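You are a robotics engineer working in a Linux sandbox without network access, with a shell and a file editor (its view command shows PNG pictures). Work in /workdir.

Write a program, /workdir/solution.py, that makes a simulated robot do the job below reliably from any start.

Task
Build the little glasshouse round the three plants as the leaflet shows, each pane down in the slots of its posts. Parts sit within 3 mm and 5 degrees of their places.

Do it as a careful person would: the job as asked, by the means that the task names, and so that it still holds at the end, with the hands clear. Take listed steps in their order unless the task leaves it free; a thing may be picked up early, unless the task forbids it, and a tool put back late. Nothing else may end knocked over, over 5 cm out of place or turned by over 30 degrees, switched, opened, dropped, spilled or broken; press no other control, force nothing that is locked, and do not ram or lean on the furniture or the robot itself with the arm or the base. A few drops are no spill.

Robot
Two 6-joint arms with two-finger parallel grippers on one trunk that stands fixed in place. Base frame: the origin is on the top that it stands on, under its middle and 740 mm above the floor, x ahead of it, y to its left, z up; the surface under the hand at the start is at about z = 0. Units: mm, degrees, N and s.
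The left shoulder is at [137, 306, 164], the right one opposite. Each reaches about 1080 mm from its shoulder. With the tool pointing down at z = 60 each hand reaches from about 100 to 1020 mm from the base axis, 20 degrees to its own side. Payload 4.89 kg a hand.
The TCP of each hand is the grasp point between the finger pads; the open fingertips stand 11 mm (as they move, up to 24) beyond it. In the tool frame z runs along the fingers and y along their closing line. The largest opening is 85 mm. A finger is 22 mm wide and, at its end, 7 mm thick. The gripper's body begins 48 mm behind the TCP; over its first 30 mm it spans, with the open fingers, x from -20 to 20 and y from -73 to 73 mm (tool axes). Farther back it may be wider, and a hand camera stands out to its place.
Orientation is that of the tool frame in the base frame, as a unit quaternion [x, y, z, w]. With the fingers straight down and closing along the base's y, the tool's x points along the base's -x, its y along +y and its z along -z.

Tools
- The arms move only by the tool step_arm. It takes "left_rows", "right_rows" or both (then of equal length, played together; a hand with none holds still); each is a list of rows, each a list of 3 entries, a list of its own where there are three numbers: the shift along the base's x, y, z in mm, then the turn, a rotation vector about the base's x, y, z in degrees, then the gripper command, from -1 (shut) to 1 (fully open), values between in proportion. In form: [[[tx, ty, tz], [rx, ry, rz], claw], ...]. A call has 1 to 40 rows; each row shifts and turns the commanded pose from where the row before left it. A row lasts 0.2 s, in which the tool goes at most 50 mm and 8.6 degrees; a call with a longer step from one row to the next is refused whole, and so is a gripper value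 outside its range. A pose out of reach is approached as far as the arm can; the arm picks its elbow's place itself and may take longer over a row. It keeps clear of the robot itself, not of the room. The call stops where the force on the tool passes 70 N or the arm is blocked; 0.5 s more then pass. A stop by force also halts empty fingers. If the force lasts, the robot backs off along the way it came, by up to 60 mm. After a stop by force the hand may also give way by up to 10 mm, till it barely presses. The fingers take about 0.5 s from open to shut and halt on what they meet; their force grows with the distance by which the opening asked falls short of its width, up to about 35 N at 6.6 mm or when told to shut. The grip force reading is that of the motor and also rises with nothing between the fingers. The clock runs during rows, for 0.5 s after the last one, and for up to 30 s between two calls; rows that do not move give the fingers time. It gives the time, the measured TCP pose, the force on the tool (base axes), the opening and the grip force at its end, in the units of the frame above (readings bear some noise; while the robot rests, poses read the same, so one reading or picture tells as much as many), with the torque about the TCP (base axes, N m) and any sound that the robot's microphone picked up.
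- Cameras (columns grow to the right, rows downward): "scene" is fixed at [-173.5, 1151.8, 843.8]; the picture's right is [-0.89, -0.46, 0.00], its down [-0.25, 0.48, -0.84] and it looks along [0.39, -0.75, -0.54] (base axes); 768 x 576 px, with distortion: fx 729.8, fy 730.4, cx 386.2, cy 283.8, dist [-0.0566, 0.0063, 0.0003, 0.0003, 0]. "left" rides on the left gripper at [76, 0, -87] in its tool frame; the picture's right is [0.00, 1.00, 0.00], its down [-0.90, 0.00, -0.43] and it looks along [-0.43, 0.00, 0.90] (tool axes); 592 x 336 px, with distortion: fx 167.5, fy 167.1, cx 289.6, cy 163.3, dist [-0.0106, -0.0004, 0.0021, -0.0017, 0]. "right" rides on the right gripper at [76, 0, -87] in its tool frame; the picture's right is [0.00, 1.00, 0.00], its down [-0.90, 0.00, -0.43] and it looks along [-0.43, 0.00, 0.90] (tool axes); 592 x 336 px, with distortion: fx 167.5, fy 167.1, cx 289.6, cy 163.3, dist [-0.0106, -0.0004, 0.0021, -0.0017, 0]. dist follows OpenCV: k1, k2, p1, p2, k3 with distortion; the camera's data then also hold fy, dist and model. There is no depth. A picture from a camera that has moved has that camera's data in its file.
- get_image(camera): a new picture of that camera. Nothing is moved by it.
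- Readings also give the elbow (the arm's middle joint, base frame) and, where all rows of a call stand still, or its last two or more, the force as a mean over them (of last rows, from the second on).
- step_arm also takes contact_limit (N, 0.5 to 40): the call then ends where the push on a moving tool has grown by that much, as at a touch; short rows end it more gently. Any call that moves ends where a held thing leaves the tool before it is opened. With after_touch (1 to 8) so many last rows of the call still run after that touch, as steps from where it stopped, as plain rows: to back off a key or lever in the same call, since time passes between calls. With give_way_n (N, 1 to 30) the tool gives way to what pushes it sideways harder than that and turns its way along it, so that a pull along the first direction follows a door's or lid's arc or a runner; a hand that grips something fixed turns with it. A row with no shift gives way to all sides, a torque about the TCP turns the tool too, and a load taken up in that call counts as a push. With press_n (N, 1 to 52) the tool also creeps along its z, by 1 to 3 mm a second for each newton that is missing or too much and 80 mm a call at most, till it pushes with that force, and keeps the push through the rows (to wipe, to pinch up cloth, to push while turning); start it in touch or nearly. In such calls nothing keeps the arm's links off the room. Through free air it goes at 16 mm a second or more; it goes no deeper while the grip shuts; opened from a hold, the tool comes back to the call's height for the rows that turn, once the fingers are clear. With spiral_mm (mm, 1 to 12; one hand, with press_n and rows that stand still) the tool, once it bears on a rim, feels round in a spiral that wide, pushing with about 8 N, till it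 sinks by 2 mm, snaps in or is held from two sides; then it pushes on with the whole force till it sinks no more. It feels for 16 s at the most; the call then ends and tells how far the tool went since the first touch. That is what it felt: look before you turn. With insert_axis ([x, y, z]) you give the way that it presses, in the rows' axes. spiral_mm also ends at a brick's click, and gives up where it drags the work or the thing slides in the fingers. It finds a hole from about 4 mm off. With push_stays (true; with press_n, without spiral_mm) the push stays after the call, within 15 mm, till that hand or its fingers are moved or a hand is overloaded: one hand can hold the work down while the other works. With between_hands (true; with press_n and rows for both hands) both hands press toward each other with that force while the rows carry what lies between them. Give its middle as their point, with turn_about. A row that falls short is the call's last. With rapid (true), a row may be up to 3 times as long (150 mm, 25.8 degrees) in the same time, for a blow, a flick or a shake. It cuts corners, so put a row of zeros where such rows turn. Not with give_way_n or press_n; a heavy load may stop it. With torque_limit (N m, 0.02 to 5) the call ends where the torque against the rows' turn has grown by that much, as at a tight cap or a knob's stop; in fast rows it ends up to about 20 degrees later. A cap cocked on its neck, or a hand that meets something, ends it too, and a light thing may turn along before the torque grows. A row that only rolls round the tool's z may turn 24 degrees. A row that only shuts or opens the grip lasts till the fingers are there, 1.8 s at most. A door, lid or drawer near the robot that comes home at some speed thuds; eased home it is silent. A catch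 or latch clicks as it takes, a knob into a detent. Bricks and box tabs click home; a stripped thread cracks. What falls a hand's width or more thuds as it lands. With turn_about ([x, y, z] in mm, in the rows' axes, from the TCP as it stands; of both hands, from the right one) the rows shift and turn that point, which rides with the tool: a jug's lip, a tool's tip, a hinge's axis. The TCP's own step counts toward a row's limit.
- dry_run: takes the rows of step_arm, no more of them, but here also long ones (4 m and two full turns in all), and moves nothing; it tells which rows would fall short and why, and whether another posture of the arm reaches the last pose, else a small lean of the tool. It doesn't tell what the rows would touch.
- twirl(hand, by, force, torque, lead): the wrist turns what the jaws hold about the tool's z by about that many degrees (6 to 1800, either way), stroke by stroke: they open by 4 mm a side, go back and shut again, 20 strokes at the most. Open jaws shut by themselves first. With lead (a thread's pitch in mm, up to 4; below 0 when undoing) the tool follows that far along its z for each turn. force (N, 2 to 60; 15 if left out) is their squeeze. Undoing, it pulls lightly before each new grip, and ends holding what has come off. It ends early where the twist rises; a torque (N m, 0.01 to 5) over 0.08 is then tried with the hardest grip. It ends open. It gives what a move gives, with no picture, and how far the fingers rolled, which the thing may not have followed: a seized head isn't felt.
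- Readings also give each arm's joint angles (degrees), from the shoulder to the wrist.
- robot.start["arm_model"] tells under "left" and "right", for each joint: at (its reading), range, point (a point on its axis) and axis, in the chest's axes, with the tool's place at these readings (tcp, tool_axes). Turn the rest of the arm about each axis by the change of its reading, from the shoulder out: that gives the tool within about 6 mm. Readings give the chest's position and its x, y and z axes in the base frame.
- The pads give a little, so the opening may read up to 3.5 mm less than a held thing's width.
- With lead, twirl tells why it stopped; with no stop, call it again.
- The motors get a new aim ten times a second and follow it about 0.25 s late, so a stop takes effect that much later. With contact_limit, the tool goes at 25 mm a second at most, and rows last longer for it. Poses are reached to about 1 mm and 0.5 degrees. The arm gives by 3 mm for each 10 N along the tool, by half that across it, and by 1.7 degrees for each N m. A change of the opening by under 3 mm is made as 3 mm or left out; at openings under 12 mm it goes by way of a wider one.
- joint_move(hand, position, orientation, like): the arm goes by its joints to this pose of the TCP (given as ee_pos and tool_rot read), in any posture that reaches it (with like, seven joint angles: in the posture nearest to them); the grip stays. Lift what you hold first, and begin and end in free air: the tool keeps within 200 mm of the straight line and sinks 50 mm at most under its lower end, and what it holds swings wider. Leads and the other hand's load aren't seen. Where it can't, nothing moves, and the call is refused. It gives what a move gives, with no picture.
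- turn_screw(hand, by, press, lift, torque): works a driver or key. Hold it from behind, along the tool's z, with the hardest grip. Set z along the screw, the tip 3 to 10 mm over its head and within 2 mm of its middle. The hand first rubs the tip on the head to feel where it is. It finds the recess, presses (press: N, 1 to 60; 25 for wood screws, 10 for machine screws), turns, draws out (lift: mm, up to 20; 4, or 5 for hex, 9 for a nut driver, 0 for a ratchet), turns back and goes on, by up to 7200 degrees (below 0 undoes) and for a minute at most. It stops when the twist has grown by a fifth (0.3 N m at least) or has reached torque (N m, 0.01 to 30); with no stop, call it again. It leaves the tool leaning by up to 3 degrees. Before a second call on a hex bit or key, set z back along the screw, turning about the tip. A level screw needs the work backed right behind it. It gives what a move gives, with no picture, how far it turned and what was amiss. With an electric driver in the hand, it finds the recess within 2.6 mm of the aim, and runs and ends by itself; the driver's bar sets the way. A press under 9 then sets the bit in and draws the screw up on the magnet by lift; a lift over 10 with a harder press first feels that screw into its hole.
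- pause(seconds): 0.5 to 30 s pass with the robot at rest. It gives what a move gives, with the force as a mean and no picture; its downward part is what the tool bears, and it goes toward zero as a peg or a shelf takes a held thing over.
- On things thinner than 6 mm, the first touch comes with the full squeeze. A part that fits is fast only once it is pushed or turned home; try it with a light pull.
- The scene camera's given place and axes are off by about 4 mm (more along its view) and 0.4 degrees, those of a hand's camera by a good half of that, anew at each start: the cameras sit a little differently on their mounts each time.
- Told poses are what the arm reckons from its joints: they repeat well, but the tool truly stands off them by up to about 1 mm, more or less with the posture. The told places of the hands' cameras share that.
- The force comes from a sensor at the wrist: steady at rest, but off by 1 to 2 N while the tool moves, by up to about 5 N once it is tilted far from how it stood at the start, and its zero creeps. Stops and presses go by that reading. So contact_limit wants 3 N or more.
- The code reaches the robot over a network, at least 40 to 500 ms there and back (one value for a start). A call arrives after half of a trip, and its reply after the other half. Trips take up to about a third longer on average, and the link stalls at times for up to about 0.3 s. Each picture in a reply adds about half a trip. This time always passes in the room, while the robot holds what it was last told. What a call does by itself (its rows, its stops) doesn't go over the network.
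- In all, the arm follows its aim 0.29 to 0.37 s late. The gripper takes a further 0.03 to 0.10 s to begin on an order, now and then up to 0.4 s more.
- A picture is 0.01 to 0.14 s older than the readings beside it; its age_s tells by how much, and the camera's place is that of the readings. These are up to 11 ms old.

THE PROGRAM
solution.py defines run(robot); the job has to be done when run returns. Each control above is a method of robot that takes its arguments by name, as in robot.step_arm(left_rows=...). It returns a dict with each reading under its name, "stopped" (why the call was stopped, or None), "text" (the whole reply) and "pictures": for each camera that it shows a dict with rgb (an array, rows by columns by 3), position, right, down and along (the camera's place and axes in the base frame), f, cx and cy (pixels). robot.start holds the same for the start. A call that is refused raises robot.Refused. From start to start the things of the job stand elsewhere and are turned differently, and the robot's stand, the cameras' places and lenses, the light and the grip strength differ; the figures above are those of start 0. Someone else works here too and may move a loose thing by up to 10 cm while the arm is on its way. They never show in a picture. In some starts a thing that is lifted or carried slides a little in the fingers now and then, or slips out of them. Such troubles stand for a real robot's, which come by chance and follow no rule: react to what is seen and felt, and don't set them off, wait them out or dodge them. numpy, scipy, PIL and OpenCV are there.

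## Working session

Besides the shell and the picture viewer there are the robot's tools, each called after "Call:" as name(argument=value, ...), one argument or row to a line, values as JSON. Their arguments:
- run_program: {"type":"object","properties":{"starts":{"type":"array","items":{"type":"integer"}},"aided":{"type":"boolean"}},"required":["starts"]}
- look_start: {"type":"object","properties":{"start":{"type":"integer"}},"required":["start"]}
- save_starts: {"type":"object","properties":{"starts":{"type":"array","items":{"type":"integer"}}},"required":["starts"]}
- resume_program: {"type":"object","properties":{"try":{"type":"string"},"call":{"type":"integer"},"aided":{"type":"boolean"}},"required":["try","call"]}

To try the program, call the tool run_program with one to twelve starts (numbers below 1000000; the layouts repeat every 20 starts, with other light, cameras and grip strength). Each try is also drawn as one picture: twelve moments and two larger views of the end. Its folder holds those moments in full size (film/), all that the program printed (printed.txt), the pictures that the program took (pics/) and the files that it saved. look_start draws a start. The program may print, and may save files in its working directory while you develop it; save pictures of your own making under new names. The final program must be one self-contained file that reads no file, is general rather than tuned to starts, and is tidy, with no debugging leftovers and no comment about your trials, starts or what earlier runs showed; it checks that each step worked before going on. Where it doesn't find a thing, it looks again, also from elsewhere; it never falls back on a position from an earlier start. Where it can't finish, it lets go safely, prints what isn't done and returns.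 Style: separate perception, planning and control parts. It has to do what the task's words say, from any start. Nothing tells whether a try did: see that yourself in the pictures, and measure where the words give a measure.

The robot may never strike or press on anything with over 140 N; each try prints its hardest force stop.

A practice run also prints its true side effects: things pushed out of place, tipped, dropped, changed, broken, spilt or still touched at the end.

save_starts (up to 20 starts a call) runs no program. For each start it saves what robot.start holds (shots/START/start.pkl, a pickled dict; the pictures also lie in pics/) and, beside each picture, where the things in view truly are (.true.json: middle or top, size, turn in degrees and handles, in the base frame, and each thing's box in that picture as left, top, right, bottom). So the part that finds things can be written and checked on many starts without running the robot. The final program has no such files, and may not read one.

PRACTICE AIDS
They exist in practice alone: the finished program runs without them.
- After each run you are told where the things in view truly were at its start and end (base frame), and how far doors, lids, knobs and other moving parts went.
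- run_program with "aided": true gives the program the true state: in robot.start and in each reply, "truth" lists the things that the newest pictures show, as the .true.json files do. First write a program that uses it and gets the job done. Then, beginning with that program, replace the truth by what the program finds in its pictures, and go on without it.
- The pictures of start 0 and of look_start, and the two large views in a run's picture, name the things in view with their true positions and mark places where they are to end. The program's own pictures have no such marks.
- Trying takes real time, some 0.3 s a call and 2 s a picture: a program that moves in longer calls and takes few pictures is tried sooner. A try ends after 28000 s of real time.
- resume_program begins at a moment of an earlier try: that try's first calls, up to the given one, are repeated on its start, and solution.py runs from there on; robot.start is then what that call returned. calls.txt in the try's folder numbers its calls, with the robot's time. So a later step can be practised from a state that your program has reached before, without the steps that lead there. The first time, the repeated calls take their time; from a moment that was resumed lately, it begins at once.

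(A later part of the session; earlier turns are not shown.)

```bash
cd /workdir && cat dev/p2.py
```

```text
import numpy as np, pickle, math
from scipy.spatial.transform import Rotation as Rot
DOWN=np.diag([-1.,1.,-1.])
def Rz(a): return Rot.from_euler('z',a,degrees=True).as_matrix()
def Ry(a): return Rot.from_euler('y',a,degrees=True).as_matrix()
def down(yaw,pitch=0): return Rz(yaw)@Ry(-pitch)@DOWN
def wrap(a,p=360): return (a+p/2)%p-p/2
class G: last=None; held=None; n=0; truth=None
class Arm:
    def __init__(s,robot,h):
        s.r=robot; s.h=h; s.p=s.pos(); s.yaw=0.; s.pitch=0.; s.R=s.rot(); s.g=1.
        s.side=1 if h=='left' else -1
    def pos(s): return np.array(G.last[s.h+'_ee_pos'],float)
    def rot(s): return Rot.from_quat(G.last[s.h+'_tool_rot']).as_matrix()
    def gap(s): return G.last[s.h+'_finger_gap']
    def heading(s,p):
        d=np.array(p[:2])-[60,420*s.side]
        return math.degrees(math.atan2(d[1],d[0])+s.side*math.asin(min(1,133.3/np.linalg.norm(d))))
    def near(s,p,yaw,per):
        h=s.heading(p); return h+wrap(yaw-h,per)
    def show(s,tag=''):
        L=G.last;h=s.h
        print(tag,h[0],'t',L['clock'],'cmd',np.round(s.p,1),'pos',L[h+'_ee_pos'],'dR',np.round(Rot.from_matrix(s.rot()@s.R.T).as_rotvec(degrees=True),1),'F',L[h+'_wrist_force'],'M',L[h+'_moment'],'gap',L[h+'_finger_gap'],L[h+'_gripper_force'],L['stopped'] or '',[(k,v) for k,v in L.items() if not k.startswith(('left_','right_','chest','left joints','right joints')) and k not in('stopped','text','clock','truth','pictures')] or '')
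    def call(s,rows,tag,**kw):
        G.last=s.r.step_arm(**{s.h+'_rows':rows},**kw); s.show(tag)
        if G.held:
            c=find(G.last['truth'],G.held,s.pos())
            if c: print('      IN',G.held,np.round(s.rot().T@(np.array(c[0]['centre'])-s.pos()),1),'c',c[0]['centre'],'dyaw',round(wrap(c[0]['yaw']-s.yaw),1),'tilt',c[0]['tilt'],c[0]['foot_top_z'])
    def go(s,p,yaw=None,pitch=0,step=40,gap=None,tag='go',hold=0,**kw):
        if gap is not None: s.g=max(-1,min(1,gap/42.6-1))
        yaw=s.yaw if yaw is None else yaw
        p=np.array(p,float); d=p-s.p
        n=int(max(1,math.ceil(np.linalg.norm(d)/step),math.ceil((abs(yaw-s.yaw)+abs(pitch-s.pitch))/8)))
        rows=[];R=s.R
        for i in range(1,n+1):
            R2=down(s.yaw+(yaw-s.yaw)*i/n,s.pitch+(pitch-s.pitch)*i/n)
            rows.append([list(np.round(d*i/n,1)-np.round(d*(i-1)/n,1)),list(Rot.from_matrix(R2@R.T).as_rotvec(degrees=True)),s.g]); R=R2
        rows+=[[[0,0,0],[0,0,0],s.g]]*hold
        p0=s.p; s.p=p; s.R=R; s.yaw=yaw; s.pitch=pitch
        for k in range(0,len(rows),40):
            s.call(rows[k:k+40],tag,**kw)
            if G.last['stopped']:
                if 'as much as was asked' in G.last['stopped']:
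                    u=d/np.linalg.norm(d); s.p=p0+u*((s.pos()-p0)@u)
                else: s.p=s.pos()
                return True
        if np.linalg.norm(s.pos()-s.p)>8: print('SHORT',G.last['text']); s.p=s.pos(); s.R=s.rot()
        return False
    def settle(s):
        for i in range(3):
            e=s.p-s.pos(); r=Rot.from_matrix(s.R@s.rot().T).as_rotvec(degrees=True)
            if np.abs(e[:2]).max()<0.45 and abs(e[2])<1 and np.abs(r).max()<0.25: break
            s.call([[list(e),list(r),s.g]],'settle')
    def grip(s,gap):
        s.g=max(-1,min(1,gap/42.6-1)); s.call([[[0,0,0],[0,0,0],s.g]],'grip')
    def up(s,z,**kw): s.go([s.p[0],s.p[1],z],pitch=s.pitch,**kw)
    def spiral(s,mm,f):
        s.call([[[0,0,0],[0,0,0],s.g]]*2,'spiral',press_n=f,spiral_mm=mm); s.p=s.pos()
        print('   ',[l for l in G.last['text'].split('\n') if not l.startswith(('left_','right_','chest'))])
def snap(robot,cam,tag):
    r=robot.get_image(camera=cam)
    p=dict(r['pictures'][cam]); p['truth']=r.get('truth')
    p['tcp']={h:(np.array(G.last[h+'_ee_pos']),Rot.from_quat(G.last[h+'_tool_rot']).as_matrix(),G.last[h+'_finger_gap']) for h in('left','right')}
    pickle.dump(p,open('x%03d_%s_%s.pkl'%(G.n,cam,tag),'wb')); G.n+=1
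    return r['truth']
def find(T,name,near=None):
    L=[t for t in T if name in t['name'] and 'holder' not in t['name']]
    if near is not None: L.sort(key=lambda t:np.linalg.norm(np.array(t['centre'][:2])-near[:2]))
    return L

class Fail(Exception): pass
def run(robot):
    try: job(robot)
    except Fail as e:
        print('FAIL',e); snap(robot,'scene','fail'); snap(robot,'left','fail'); snap(robot,'right','fail')
def job(robot):
    G.last=robot.start
    L=Arm(robot,'left'); R=Arm(robot,'right')
    H=265
    L.up(340); R.up(340)
    R.go([420,-380,340],0); L.go([420,380,340],0)
    T=[]
    def add(U):
        for t in U:
            if not any(t['name']==u['name'] and np.abs(np.array(t['centre'])-u['centre']).max()<3 for u in T): T.append(t)
    for a,y in((L,330),(L,60),(R,-280)):
        for x in(300,540):
            a.go([x,y,330],0,pitch=-15); add(snap(robot,a.h,'survey'))
        a.go([420,380*a.side,340],0)
    def cur(t):
        c=find(G.last['truth'],t['name'],np.array(t['centre']))
        if c and c[0]['centre']!=t['centre']: print('MOVED',t['name'],t['centre'],t['yaw'],c[0]['centre'],c[0]['yaw'],'t',G.last['clock'])
        return c[0] if c else t
    def approach(a,t,z0,z1,gap,where,tag):
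        for i in range(6):
            p,yaw=where(t); a.up(z0); a.go([p[0],p[1],z0],yaw,gap=gap); 
            if i==0: snap(robot,a.h,tag+'far')
            t1=cur(t); a.up(z1); a.settle(); snap(robot,a.h,tag+'near'); t2=cur(t1)
            if np.abs(np.array(t2['centre'])-t['centre']).max()<1.5: return t2
            while 1:
                a.grip(gap); t=cur(t2)
                if t['centre']==t2['centre']: break
                t2=t
    def held(a,w):
        if abs(a.gap()-w)>3: raise Fail('lost')
    pl=find(T,'plinth')[0]
    def at(x,y): return np.array(pl['centre'])*[1,1,0]+Rz(pl['yaw'])@[x,y,0]
    def calib(a):
        y0=a.near(at(0,0),pl['yaw']+90,180)
        for yaw,z in((y0,90),(y0-90*np.sign(y0-a.heading(at(0,0))),110),(y0-180*np.sign(y0-a.heading(at(0,0))),90)):
            a.up(200); p=at(0,0)+Rz(yaw)@[25,0,0]; a.go(p+[0,0,200],yaw); a.up(150,hold=1); snap(robot,a.h,'cal')
        a.up(200)
    calib(R); R.go([420,-380,340],0)
    calib(L)
    for name,x in(('houseleek',-52),('haworthia',0),('small red-tipped',52)):
        t=[u for u in find(T,name) if 'small' in u['name']][0]
        obs=[np.array(u['centre'][:2]) for u in T if u is not t and('post' in u['name'] or 'pane' in u['name'] or 'small' in u['name'] or 'roof' in u['name'])]+[np.array([650,y]) for y in range(-300,200,40)]+[np.array([0,0]),np.array([60,420])]
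        def where(t):
            c=np.array(t['centre'])
            def score(y): return min(np.linalg.norm(o-(c[:2]+(Rz(y)@q)[:2])) for o in obs for q in([0,50,0],[0,-50,0],[-80,0,0]))
            hd=L.heading(c); return c,max(np.arange(hd-140,hd+140,10),key=lambda y:min(score(y),90)-0.01*abs(y-hd))
        t=approach(L,t,200,100,62,where,'pot'); G.held=t['name']
        L.up(42); L.settle(); L.grip(39); L.up(200); held(L,43)
        pl=cur(pl); q=at(x,0); L.go(q+[0,0,200],L.near(q,pl['yaw'],180)); held(L,43); pl=cur(pl); q=at(x,0)
        L.go(q+[0,0,80],hold=1); L.settle(); snap(robot,'left','potheld'); held(L,43)
        L.up(40,step=2,contact_limit=7,tag='touch'); L.grip(62); L.up(130); snap(robot,'left','potdone'); G.held=None; L.up(200)
    for t,(x,y) in zip(find(T,'corner post'),[(-85,-55),(85,-55),(85,55),(-85,55)]):
        t=approach(L,t,H,170,40,lambda t:(t['centre'],L.near(t['centre'],t['yaw'],180)),'post'); G.held='post'
        L.up(108,hold=1); L.settle(); L.grip(0)
        L.up(135,step=10); L.up(H); held(L,20)
        pl=cur(pl); q=at(x,y); L.go(q+[0,0,H],L.near(q,pl['yaw'],180)); held(L,20); pl=cur(pl); q=at(x,y)
        L.go(q+[0,0,145],hold=1); L.settle(); snap(robot,'left','postheld'); held(L,20)
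        L.up(100,step=2,contact_limit=12,tag='touch')
        if L.pos()[2]>113: L.spiral(4,10)
        if L.pos()[2]>113: raise Fail('post')
        L.grip(40); L.up(170); snap(robot,'left','postdone'); G.held=None
    for t,(x,y,d) in zip(find(T,'long pane')+find(T,'short pane'),[(0,-55,0),(0,55,0),(-85,0,90),(85,0,90)]):
        t=approach(L,t,H,150,24,lambda t:(np.array(t['centre'])-Rz(t['yaw'])@[0,2,0],L.near(t['centre'],t['yaw'],180)),'pane'); G.held='pane'
        L.up(97,hold=1); L.settle(); L.grip(0)
        L.up(125,step=10); L.up(H); held(L,4)
        pl=cur(pl); q=at(x,y); L.go(q+[0,0,H],L.near(q,pl['yaw']+d,180)); held(L,4); pl=cur(pl); q=at(x,y)
        L.go(q+[0,0,240],hold=1); L.settle(); snap(robot,'left','paneheld'); held(L,4)
        L.up(200,step=2,contact_limit=6,tag='touch')
        if L.pos()[2]>215: L.spiral(4,8)
        if L.pos()[2]>215: raise Fail('pane')
        L.up(105,step=4,contact_limit=10,tag='touch')
        if L.pos()[2]>125: raise Fail('pane2')
        L.grip(24); L.up(170); snap(robot,'left','panedone'); G.held=None
    L.up(H); L.go([420,420,330],0,gap=85)
    def where(t):
        c=np.array(t['centre']); yaw=R.near(c,t['yaw'],180)
        G.s=1 if (Rz(yaw)@[0,1,0])@(c-[60,-420,0])>0 else -1
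        return c+Rz(yaw)@[0,55*G.s,0],yaw
    t=approach(R,find(T,'eaves')[0],H,80,36,where,'frame'); G.held='eaves'
    R.up(26.5,hold=1); R.settle(); R.grip(0)
    R.up(50,step=10); R.up(H); held(R,12)
    pl=cur(pl); q=at(0,0); yaw=R.near(q,pl['yaw'],180); R.go(q+Rz(yaw)@[0,55*G.s,H],yaw); held(R,12)
    R.up(180,hold=1); R.settle(); snap(robot,'right','frameheld'); held(R,12)
    R.up(140,step=2,contact_limit=8,tag='touch')
    if R.pos()[2]>154: R.spiral(4,10)
    if R.pos()[2]>154: raise Fail('frame')
    R.grip(36); R.up(210); snap(robot,'right','framedone'); G.held=None
    t=approach(R,find(T,'roof')[0],H,130,40,lambda t:(t['centre'],R.near(t['centre'],t['yaw'],180)),'roof'); G.held='roof'
    R.up(85,hold=1); R.settle(); R.grip(0); w=R.gap()
    R.up(110,step=10); R.up(H); held(R,w)
    q=at(0,0); R.go(q+[0,0,H],R.near(q,pl['yaw'],180)); held(R,w)
    R.up(240,hold=1); R.settle(); snap(robot,'right','roofheld'); held(R,w)
    R.up(205,step=2,contact_limit=8,tag='touch')
    R.grip(40); R.up(290); snap(robot,'right','roofdone'); G.held=None
    R.go([420,-380,330],0,gap=85); snap(robot,'scene','end'); print('DONE')
```

```bash
cd /workdir && cat solution.py && cat tmp/t1.py tmp/t2.py tmp/e1.py tmp/par.sh tmp/mont.py && ls runs runs/006_start0 | head -120
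```

```text
import numpy as np, pickle, math
from scipy.spatial.transform import Rotation as Rot
DOWN=np.diag([-1.,1.,-1.])
def Rz(a): return Rot.from_euler('z',a,degrees=True).as_matrix()
def Ry(a): return Rot.from_euler('y',a,degrees=True).as_matrix()
def down(yaw,pitch=0): return Rz(yaw)@Ry(-pitch)@DOWN
def wrap(a,p=360): return (a+p/2)%p-p/2
class G: last=None; held=None; n=0; truth=None
class Arm:
    def __init__(s,robot,h):
        s.r=robot; s.h=h; s.p=s.pos(); s.yaw=0.; s.pitch=0.; s.R=s.rot(); s.g=1.
        s.side=1 if h=='left' else -1
    def pos(s): return np.array(G.last[s.h+'_ee_pos'],float)
    def rot(s): return Rot.from_quat(G.last[s.h+'_tool_rot']).as_matrix()
    def gap(s): return G.last[s.h+'_finger_gap']
    def heading(s,p):
        d=np.array(p[:2])-[60,420*s.side]
        return math.degrees(math.atan2(d[1],d[0])+s.side*math.asin(min(1,133.3/np.linalg.norm(d))))
    def near(s,p,yaw,per):
        h=s.heading(p); return h+wrap(yaw-h,per)
    def show(s,tag=''):
        L=G.last;h=s.h
        print(tag,h[0],'t',L['clock'],'cmd',np.round(s.p,1),'pos',L[h+'_ee_pos'],'dR',np.round(Rot.from_matrix(s.rot()@s.R.T).as_rotvec(degrees=True),1),'F',L[h+'_wrist_force'],'M',L[h+'_moment'],'gap',L[h+'_finger_gap'],L[h+'_gripper_force'],L['stopped'] or '',[(k,v) for k,v in L.items() if not k.startswith(('left_','right_','chest','left joints','right joints')) and k not in('stopped','text','clock','truth','pictures')] or '')
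    def call(s,rows,tag,**kw):
        G.last=s.r.step_arm(**{s.h+'_rows':rows},**kw); (G.last['stopped'] and s.show(tag))
        if G.held:
            c=find(G.last['truth'],G.held,s.pos())
            if c: print('      IN',G.held,np.round(s.rot().T@(np.array(c[0]['centre'])-s.pos()),1),'c',c[0]['centre'],'dyaw',round(wrap(c[0]['yaw']-s.yaw),1),'tilt',c[0]['tilt'],c[0]['foot_top_z'])
    def go(s,p,yaw=None,pitch=0,step=40,gap=None,tag='go',hold=0,**kw):
        if gap is not None: s.g=max(-1,min(1,gap/42.6-1))
        yaw=s.yaw if yaw is None else yaw
        p=np.array(p,float); d=p-s.p
        n=int(max(1,math.ceil(np.linalg.norm(d)/step),math.ceil((abs(yaw-s.yaw)+abs(pitch-s.pitch))/8)))
        rows=[];R=s.R
        for i in range(1,n+1):
            R2=down(s.yaw+(yaw-s.yaw)*i/n,s.pitch+(pitch-s.pitch)*i/n)
            rows.append([list(np.round(d*i/n,1)-np.round(d*(i-1)/n,1)),list(Rot.from_matrix(R2@R.T).as_rotvec(degrees=True)),s.g]); R=R2
        rows+=[[[0,0,0],[0,0,0],s.g]]*hold
        p0=s.p; s.p=p; s.R=R; s.yaw=yaw; s.pitch=pitch
        for k in range(0,len(rows),40):
            s.call(rows[k:k+40],tag,**kw)
            if G.last['stopped']:
                if 'as much as was asked' in G.last['stopped']:
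                    u=d/np.linalg.norm(d); s.p=p0+u*((s.pos()-p0)@u)
                else: s.p=s.pos()
                return True
        if np.linalg.norm(s.pos()-s.p)>8: print('SHORT',G.last['text']); s.p=s.pos(); s.R=s.rot()
        return False
    def settle(s):
        for i in range(3):
            e=s.p-s.pos(); r=Rot.from_matrix(s.R@s.rot().T).as_rotvec(degrees=True)
            if np.abs(e[:2]).max()<0.45 and abs(e[2])<1 and np.abs(r).max()<0.25: break
            s.call([[list(e),list(r),s.g]],'settle')
    def grip(s,gap):
        s.g=max(-1,min(1,gap/42.6-1)); s.call([[[0,0,0],[0,0,0],s.g]],'grip')
    def up(s,z,**kw): s.go([s.p[0],s.p[1],z],pitch=s.pitch,**kw)
    def spiral(s,mm,f):
        s.call([[[0,0,0],[0,0,0],s.g]]*2,'spiral',press_n=f,spiral_mm=mm); s.p=s.pos()
        print('   ',[l for l in G.last['text'].split('\n') if not l.startswith(('left_','right_','chest'))])
def snap(robot,cam,tag):
    r=robot.get_image(camera=cam)
    p=dict(r['pictures'][cam]); p['truth']=r.get('truth')
    p['tcp']={h:(np.array(G.last[h+'_ee_pos']),Rot.from_quat(G.last[h+'_tool_rot']).as_matrix(),G.last[h+'_finger_gap']) for h in('left','right')}
    pickle.dump(p,open('x%03d_%s_%s.pkl'%(G.n,cam,tag),'wb')); G.n+=1
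    return r['truth']
def find(T,name,near=None):
    L=[t for t in T if name in t['name'] and 'holder' not in t['name']]
    if near is not None: L.sort(key=lambda t:np.linalg.norm(np.array(t['centre'][:2])-near[:2]))
    return L


def dry(a,p,yaw):
    d=np.array(p,float)-a.p
    r=a.r.dry_run(**{a.h+'_rows':[[list(d/4),[0,0,(yaw-a.yaw)/4],0]]*4})
    return not [k for k in r if 'short' in k]
def run(robot):
    G.last=robot.start
    L=Arm(robot,'left'); R=Arm(robot,'right')
    L.up(330); R.up(350); L.go([520,330,330],0); R.go([480,-60,400],0); R.go([380,-70,600],30); R.go([200,-150,680],40)
    T=[]
    for x,y,pt in[(520,330,0),(330,330,-15),(320,60,-15),(300,-210,-15),(500,-210,0),(520,60,0)]:
        L.go([x,y,330],0,pitch=pt); T+=snap(robot,'left','survey')
    lf=find(T,'leaflet')
    y=lf[0]['centre'][1] if lf else -80
    L.go([560,y+20,320],0,pitch=5); snap(robot,'left','leaflet')
    pl=find(T,'plinth')[0]; c=np.array(pl['centre'])*[1,1,0]
    L.go([380,100,300],0); L.go(c+[0,0,175],0)
    hd=L.heading(c)
    for yaw,k in sorted((L.near(c,pl['yaw']+90*k,360),k) for k in range(4)):
        p=c+Rz(yaw)@[-110 if k%2 else 30,0,175]
        if abs(yaw-L.heading(p))>168 or not dry(L,p,yaw):
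            p=c+Rz(yaw)@[30,0,175]
            if abs(yaw-L.heading(p))>168 or not dry(L,p,yaw): print('skip',k); continue
            print('near',k)
        L.go(p,yaw,hold=1); snap(robot,'left','cal%d'%k)
from pv import *
C=pickle.load(open('/workdir/tmp/cal.pkl','rb'))
for s in map(int,sys.argv[1:]):
    P=pks(rundir(s)+'/*survey.pkl'); T=things(P); cam=M.Camera(); V=views(cam,P); out=[]; t0=time.time()
    for n,sh,k in(('plinth',M.PLINTH,1),('leaflet',M.LEAFLET,1),('houseleek',M.WHITE_POT,1),('spiky',M.YELLOW_POT,1),('small red',M.BLUE_POT,1),('corner post',M.POST,4),('long pane',M.LONG_PANE,2),('short pane',M.SHORT_PANE,2),('eaves',M.FRAME,1),('roof',M.ROOF,1)):
        step=5 if n in('plinth','leaflet') else 3 if n in('eaves','roof') else 2
        R=M.search(sh,V,M.WORK_AREA,step,yaws=range(-20,21,2) if n=='leaflet' else None)
        if n=='plinth': cam.mount=C[s,'left'][3:]; V=views(cam,P)
        tt=named(T,n) or named(things(pks(rundir(s)+'/*leaflet.pkl')),n)
        if n=='leaflet': tt=[dict(centre=[tt[0]['centre'][0]-97,tt[0]['centre'][1]],yaw=tt[0]['yaw']+90)]
        good=[sc for sc,p in R if min(np.hypot(*err(p,t,0)[:2]) for t in tt)<(20 if n=='leaflet' else 8)]
        bad=[sc for sc,p in R if min(np.hypot(*err(p,t,0)[:2]) for t in tt)>=(20 if n=='leaflet' else 8)]
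        g=good[k-1] if len(good)>=k else 0
        out.append('%s %.2f/%.2f%s'%(n[:5],g,bad[0],'!' if g<bad[0] else ' '))
    print(s,' '.join(out),'%.0fs'%(time.time()-t0),flush=True)
from pv import *
C=pickle.load(open('/workdir/tmp/cal.pkl','rb'))
K={'pot':[('houseleek',M.WHITE_POT),('spiky',M.YELLOW_POT),('small red',M.BLUE_POT)],'post':[('corner post',M.POST)]*4,'pane':[('long pane',M.LONG_PANE)]*2+[('short pane',M.SHORT_PANE)]*2,'frame':[('eaves',M.FRAME)],'roof':[('roof',M.ROOF)]}
for s in map(int,sys.argv[1:]):
  d=rundir(s); cams={}; offs={}
  for h in('left','right'):
    cam=cams[h]=M.Camera(); P=pks(d+f'/*{h}_survey.pkl')+pks(d+f'/*{h}_cal.pkl'); views(cam,P,h); cam.mount=C[s,h][3:]
    offs[h]=C[s,h][:2]-named(things(P),'plinth')[0]['centre'][:2]
  for k,L in K.items():
    out=[]
    for tag in('far','near'):
      F=sorted(glob.glob(d+f'/x*_{k}{tag}.pkl'))
      if len(F)!=len(L): continue
      for f,(n,sh) in zip(F,L):
        p=pickle.load(open(f,'rb')); h=f.split('_')[-2]; v=M.View(cams[h],p,p['tcp'][h][2]); tcp=p['tcp'][h][0]
        tt=named(p['truth'],n)
        if not tt: continue
        t=min(tt,key=lambda t:np.hypot(*(t['centre'][:2]-tcp[:2]))); g=M.pose(*t['centre'][:2])
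        R=M.search(sh,[v],M.around(g,110),1.5)
        ok=lambda q:min(np.hypot(*err(q,u,0)[:2]) for u in tt)<8
        me=[(sc,q) for sc,q in R if np.hypot(*err(q,t,0)[:2])<8]; bad=max(sc for sc,q in R if not ok(q))
        if not me: out.append('MISS'); continue
        w,_,ag=M.fit(sh,[v],me[0][1],(5,5,0,0,0,15 if sh.period else 0))
        e=err(w,t,sh.period,offs[h]); e[:2]=rz(t['yaw'])[:2,:2].T@e[:2] if k=='pane' else e[:2]
        out.append('%.2f/%.2f a%.2f(%.1f %.1f %.1f)'%(me[0][0],bad,ag,*e))
      out.append('\n       ')
    print(s,k,' '.join(out).rstrip())
import sys; sys.path.insert(0,'/workdir/tmp')
from common import *
from scipy.optimize import least_squares
from scipy.spatial.transform import Rotation as Rot
class V:
    def __init__(s,p,mount):
        s.p=p; s.mount=mount; s.pos=np.array(p['position'],float); s.ax=np.array([p['right'],p['down'],p['along']],float)
        im=cv2.GaussianBlur(p['rgb'].astype(np.float32)/170,(0,0),0.6); s.im=im
        s.gx=cv2.Scharr(im,-1,1,0)/32; s.gy=cv2.Scharr(im,-1,0,1)/32
    def proj(s,P,m=None):
        m=s.mount if m is None else m
        d=(P-s.pos)@s.ax.T+m[:3]; d=d+np.cross(np.radians(m[3:]),d)
        x=d[...,0]/d[...,2]; y=d[...,1]/d[...,2]; p=s.p
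        k1,k2,p1,p2,k3=p['dist']; r=x*x+y*y; q=1+r*(k1+r*(k2+r*k3))
        return np.stack([p['f']*(x*q+2*p1*x*y+p2*(r+2*x*x))+p['cx'],p['fy']*(y*q+p1*(r+2*y*y)+2*p2*x*y)+p['cy']],-1)
    def free(s,u):
        ok=(u[...,0]>4)&(u[...,0]<587)&(u[...,1]>4)
        return ok&((u[...,1]<180)|((np.abs(u[...,0]-290)<52)&(u[...,1]<265)))
    def edges(s,u,n,w):
        t=np.arange(-w,w+.01,.25); q=(u[:,None]+n[:,None]*t[None,:,None]).astype(np.float32)
        g=cv2.remap(s.gx,q,None,cv2.INTER_CUBIC)*n[:,None,:1]+cv2.remap(s.gy,q,None,cv2.INTER_CUBIC)*n[:,None,1:]
        g=np.linalg.norm(g,axis=2); i=g.argmax(1); ok=(i>0)&(i<len(t)-1); i=np.clip(i,1,len(t)-2); k=np.arange(len(u))
        a,b,c=g[k,i-1],g[k,i],g[k,i+1]
        return t[i]+.25*.5*(a-c)/np.minimum(a-2*b+c,-1e-6),b*ok
def rect(cx,cy,hx,hy,z,step=4,m=2):
    P=[];T=[]
    for sg in(1,-1):
        for x in np.linspace(-hx+m,hx-m,max(2,int(2*hx/step))): P.append([cx+x,cy+sg*hy,z]); T.append([sg,0,0])
        for y in np.linspace(-hy+m,hy-m,max(2,int(2*hy/step))): P.append([cx+sg*hx,cy+y,z]); T.append([0,-sg,0])
    return np.array(P,float),np.array(T,float)
def circ(cx,cy,r,z,n=24):
    a=np.arange(n)*2*np.pi/n; return np.stack([cx+r*np.cos(a),cy+r*np.sin(a),a*0+z],1),np.stack([np.sin(a),-np.cos(a),a*0],1)
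def cat(L): return np.vstack([l[0] for l in L]),np.vstack([l[1] for l in L])
def world(P,q): return P@rz(q[2]).T+[q[0],q[1],0]
PL=rect(0,0,105,75,24)
def calib(P,q0,model=PL,verbose=False):
    mount=np.zeros(6); Vs=[V(p,mount) for p in P]; x=np.r_[q0,mount]
    for w in(4,3,2,1.5):
        M=[]
        for v in Vs:
            W=world(model[0],x); u=v.proj(W,x[3:]); t=v.proj(W+model[1]@rz(x[2]).T,x[3:])-u; t/=np.linalg.norm(t,axis=1)[:,None]
            n=np.stack([t[:,1],-t[:,0]],1); d,st=v.edges(u,n,w); ok=v.free(u)&(st>.02)
            M.append((ok,u[ok]+n[ok]*d[ok,None],n[ok],np.minimum(st[ok]/.1,1)))
        def res(x): return np.concatenate([((v.proj(world(model[0][ok],x),x[3:])-u)*n).sum(1)*s for v,(ok,u,n,s) in zip(Vs,M)]+[x[3:6]/3,x[6:]/.4])
        x=least_squares(res,x,loss='soft_l1',f_scale=.3).x
    r=res(x)[:-6]; mount[:]=x[3:]
    return x,np.median(np.abs(r)),r.std()
if __name__=='__main__':
  C={}
  for s in [0,1,2,4,5,7]+list(range(20,40)):
    for h in('left','right'):
        P=pks(rundir(s)+f'/*{h}_cal*.pkl')
        if not P: continue
        t=named(things(P),'plinth')[0]; q0=np.array([*t['centre'][:2],t['yaw']])
        x,m,sd=calib(P,q0); C[s,h]=x
        print(s,h[0],len(P),'dq',np.round(x[:3]-q0,2),'mount',np.round(x[3:],2),'res %.2f %.2f'%(m,sd))
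  pickle.dump(C,open('/workdir/tmp/cal.pkl','wb')); print(P and 0 or pks(rundir(20)+'/*cal0.pkl')[0]['right'])
#!/bin/bash
# par.sh script a b c d : run on two halves
s=$1; shift; n=$(( ($#+1)/2 )); A=("${@:1:$n}"); B=("${@:$((n+1))}")
export OMP_NUM_THREADS=1 OPENBLAS_NUM_THREADS=1 OPENCV_FOR_THREADS_NUM=1
python $s "${A[@]}" > o1.txt 2>&1 & python $s "${B[@]}" > o2.txt 2>&1; wait; cat o1.txt o2.txt
import sys,pickle,cv2,numpy as np
out=sys.argv[1]; cols=int(sys.argv[2]); sc=float(sys.argv[3])
T=[]
for f in sys.argv[4:]:
    im=pickle.load(open(f,'rb'))['rgb'] if f.endswith('pkl') else cv2.imread(f)[...,::-1]
    im=cv2.resize(np.ascontiguousarray(im),(int(592*sc),int(336*sc)),interpolation=cv2.INTER_CUBIC)
    cv2.putText(im,f.split('/')[-1][:-4],(5,16),0,0.5,(255,0,0),1)
    T.append(im)
while len(T)%cols: T.append(T[0]*0)
M=np.vstack([np.hstack(T[i:i+cols]) for i in range(0,len(T),cols)])
cv2.imwrite(out,M[...,::-1])
runs:
002_start1
003_start3
004_start1
005_start3
006_start0
006_start1
006_start2
006_start4
006_start5
006_start7
007_start18
008_start20
008_start21
008_start22
008_start23
008_start24
008_start25
008_start26
008_start27
008_start28
008_start29
009_start30
009_start31
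009_start32
009_start33
009_start34
009_start35
009_start36
009_start37
009_start38
009_start39

runs/006_start0:
calls.txt
film
film.png
pics
printed.txt
solution.py
x000_left_survey.pkl
x001_left_survey.pkl
x002_left_survey.pkl
x003_left_survey.pkl
x004_right_survey.pkl
x005_right_survey.pkl
x006_right_cal.pkl
x007_right_cal.pkl
x008_right_cal.pkl
x009_left_cal.pkl
x010_left_cal.pkl
x011_left_cal.pkl
x012_left_potfar.pkl
x013_left_potnear.pkl
x014_left_potheld.pkl
x015_left_potdone.pkl
x016_left_potfar.pkl
x017_left_potnear.pkl
x018_left_potheld.pkl
x019_left_potdone.pkl
x020_left_potfar.pkl
x021_left_potnear.pkl
x022_left_potheld.pkl
x023_left_potdone.pkl
x024_left_postfar.pkl
x025_left_postnear.pkl
x026_left_postheld.pkl
x027_left_postdone.pkl
x028_left_postfar.pkl
x029_left_postnear.pkl
x030_left_postheld.pkl
x031_left_postdone.pkl
x032_left_postfar.pkl
x033_left_postnear.pkl
x034_left_postheld.pkl
x035_left_postdone.pkl
x036_left_postfar.pkl
x037_left_postnear.pkl
x038_left_postheld.pkl
x039_left_postdone.pkl
x040_left_panefar.pkl
x041_left_panenear.pkl
x042_left_paneheld.pkl
x043_left_panedone.pkl
x044_left_panefar.pkl
x045_left_panenear.pkl
x046_left_paneheld.pkl
x047_left_panedone.pkl
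x048_left_panefar.pkl
x049_left_panenear.pkl
x050_left_paneheld.pkl
x051_left_panedone.pkl
x052_left_panefar.pkl
x053_left_panenear.pkl
x054_left_paneheld.pkl
x055_left_panedone.pkl
x056_right_framefar.pkl
x057_right_framenear.pkl
x058_right_frameheld.pkl
x059_scene_fail.pkl
x060_left_fail.pkl
x061_right_fail.pkl
```

View /workdir/start0/pics/000_scene.png

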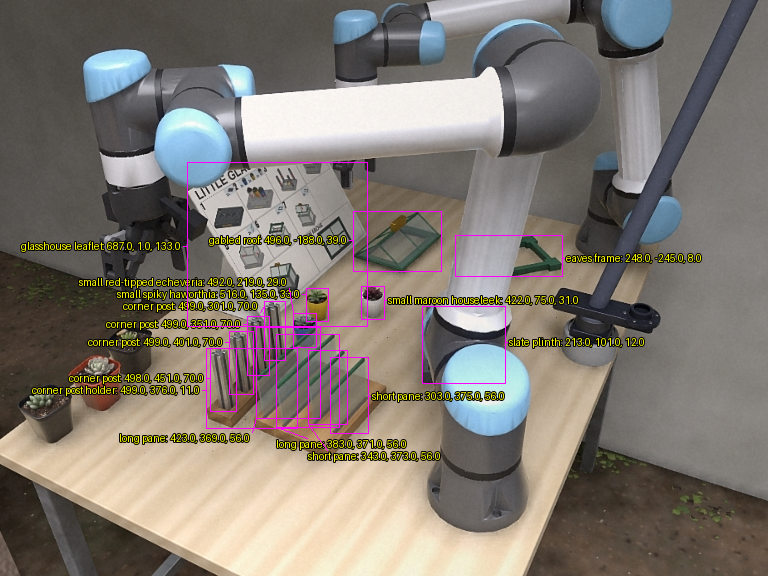

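```bash
cd /workdir && d=runs/006_start1; python tmp/mont.py tmp/m.png 3 1.0 $d/x014* $d/x015* $d/x026* $d/x039* $d/x042* $d/x050* $d/x055* $d/x058* $d/x059* $d/x062* $d/x063* ; ls $d | tail -12
```

```text
x050_left_panenear.pkl
x051_left_paneheld.pkl
x052_left_panedone.pkl
x053_left_panefar.pkl
x054_left_panenear.pkl
x055_left_paneheld.pkl
x056_left_panedone.pkl
x057_right_framefar.pkl
x058_right_framenear.pkl
x059_scene_fail.pkl
x060_left_fail.pkl
x061_right_fail.pkl[ WARN:0@0.033] global loadsave.cpp:275 findDecoder imread_('runs/006_start1/x062*'): can't open/read file: check file path/integrity
Traceback (most recent call last):
  File "/workdir/tmp/mont.py", line 5, in <module>
    im=pickle.load(open(f,'rb'))['rgb'] if f.endswith('pkl') else cv2.imread(f)[...,::-1]
                                                                  ~~~~~~~~~~~~~^^^^^^^^^^
TypeError: 'NoneType' object is not subscriptable
```

View /workdir/tmp/m.png

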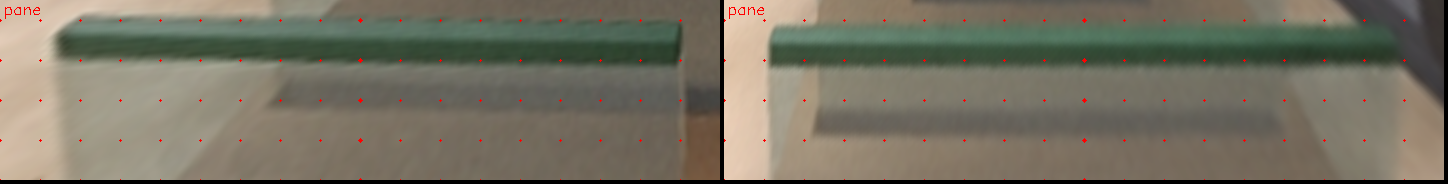

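```bash
cd /workdir && for s in 0 1 2 4 5 7; do echo $s $(ls runs/006_start$s | grep -E 'frame|roof|end|fail' | tr '\n' ' '); done; ls runs/007_start18 | tail -12; d=runs/006_start2; f(){ ls $d/*$1.pkl | sed -n ${2}p; }; python tmp/mont.py tmp/m.png 3 1.0 $(f potheld 2) $(f potdone 3) $(f postheld 2) $(f postdone 4) $(f paneheld 1) $(f paneheld 4) $(f panedone 4) $(f frameheld 1) $(f framedone 1) $(f roofheld 1) $(f roofdone 1) $(f roofnear 1)
```

```text
0 x056_right_framefar.pkl x057_right_framenear.pkl x058_right_frameheld.pkl x059_scene_fail.pkl x060_left_fail.pkl x061_right_fail.pkl
1 x057_right_framefar.pkl x058_right_framenear.pkl x059_scene_fail.pkl x060_left_fail.pkl x061_right_fail.pkl
2 x030_scene_fail.pkl x031_left_fail.pkl x032_right_fail.pkl
4 x056_right_framefar.pkl x057_right_framenear.pkl x058_right_frameheld.pkl x059_right_framedone.pkl x060_right_rooffar.pkl x061_right_roofnear.pkl x062_right_roofheld.pkl x063_right_roofdone.pkl x064_scene_end.pkl
5 x056_right_framefar.pkl x057_right_framenear.pkl x058_scene_fail.pkl x059_left_fail.pkl x060_right_fail.pkl
7 x057_right_framefar.pkl x058_right_framenear.pkl x059_right_frameheld.pkl x060_right_framedone.pkl x061_right_rooffar.pkl x062_right_roofnear.pkl x063_right_roofheld.pkl x064_right_roofdone.pkl x065_scene_end.pkl
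calls.txt
film
film.png
pics
printed.txt
solution.py
x000_scene_park.pkl
x001_right_park.pklls: cannot access 'runs/006_start2/*paneheld.pkl': No such file or directory
ls: cannot access 'runs/006_start2/*paneheld.pkl': No such file or directory
ls: cannot access 'runs/006_start2/*panedone.pkl': No such file or directory
ls: cannot access 'runs/006_start2/*frameheld.pkl': No such file or directory
ls: cannot access 'runs/006_start2/*framedone.pkl': No such file or directory
ls: cannot access 'runs/006_start2/*roofheld.pkl': No such file or directory
ls: cannot access 'runs/006_start2/*roofdone.pkl': No such file or directory
ls: cannot access 'runs/006_start2/*roofnear.pkl': No such file or directory
```

View /workdir/tmp/m.png

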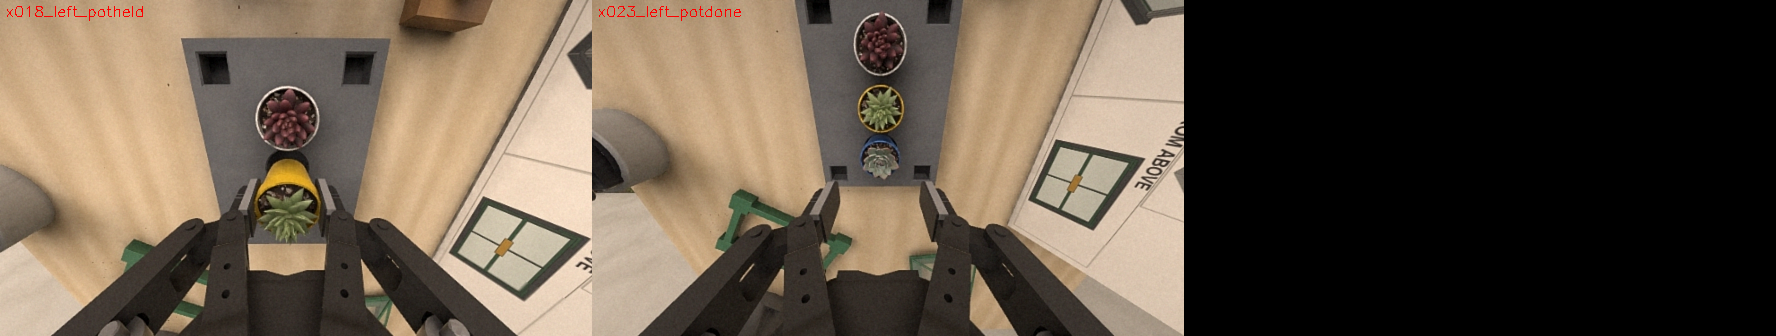

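```bash
cd /workdir && d=runs/006_start7; f(){ ls $d/*$1.pkl | sed -n ${2}p; }; python tmp/mont.py tmp/m.png 3 1.0 $(f postnear 2) $(f postheld 2) $(f postdone 4) $(f paneheld 1) $(f paneheld 4) $(f panedone 4) $(f framenear 1) $(f frameheld 1) $(f framedone 1) $(f roofnear 1) $(f roofheld 1) $(f roofdone 1) 
```

```text
(no output)
```

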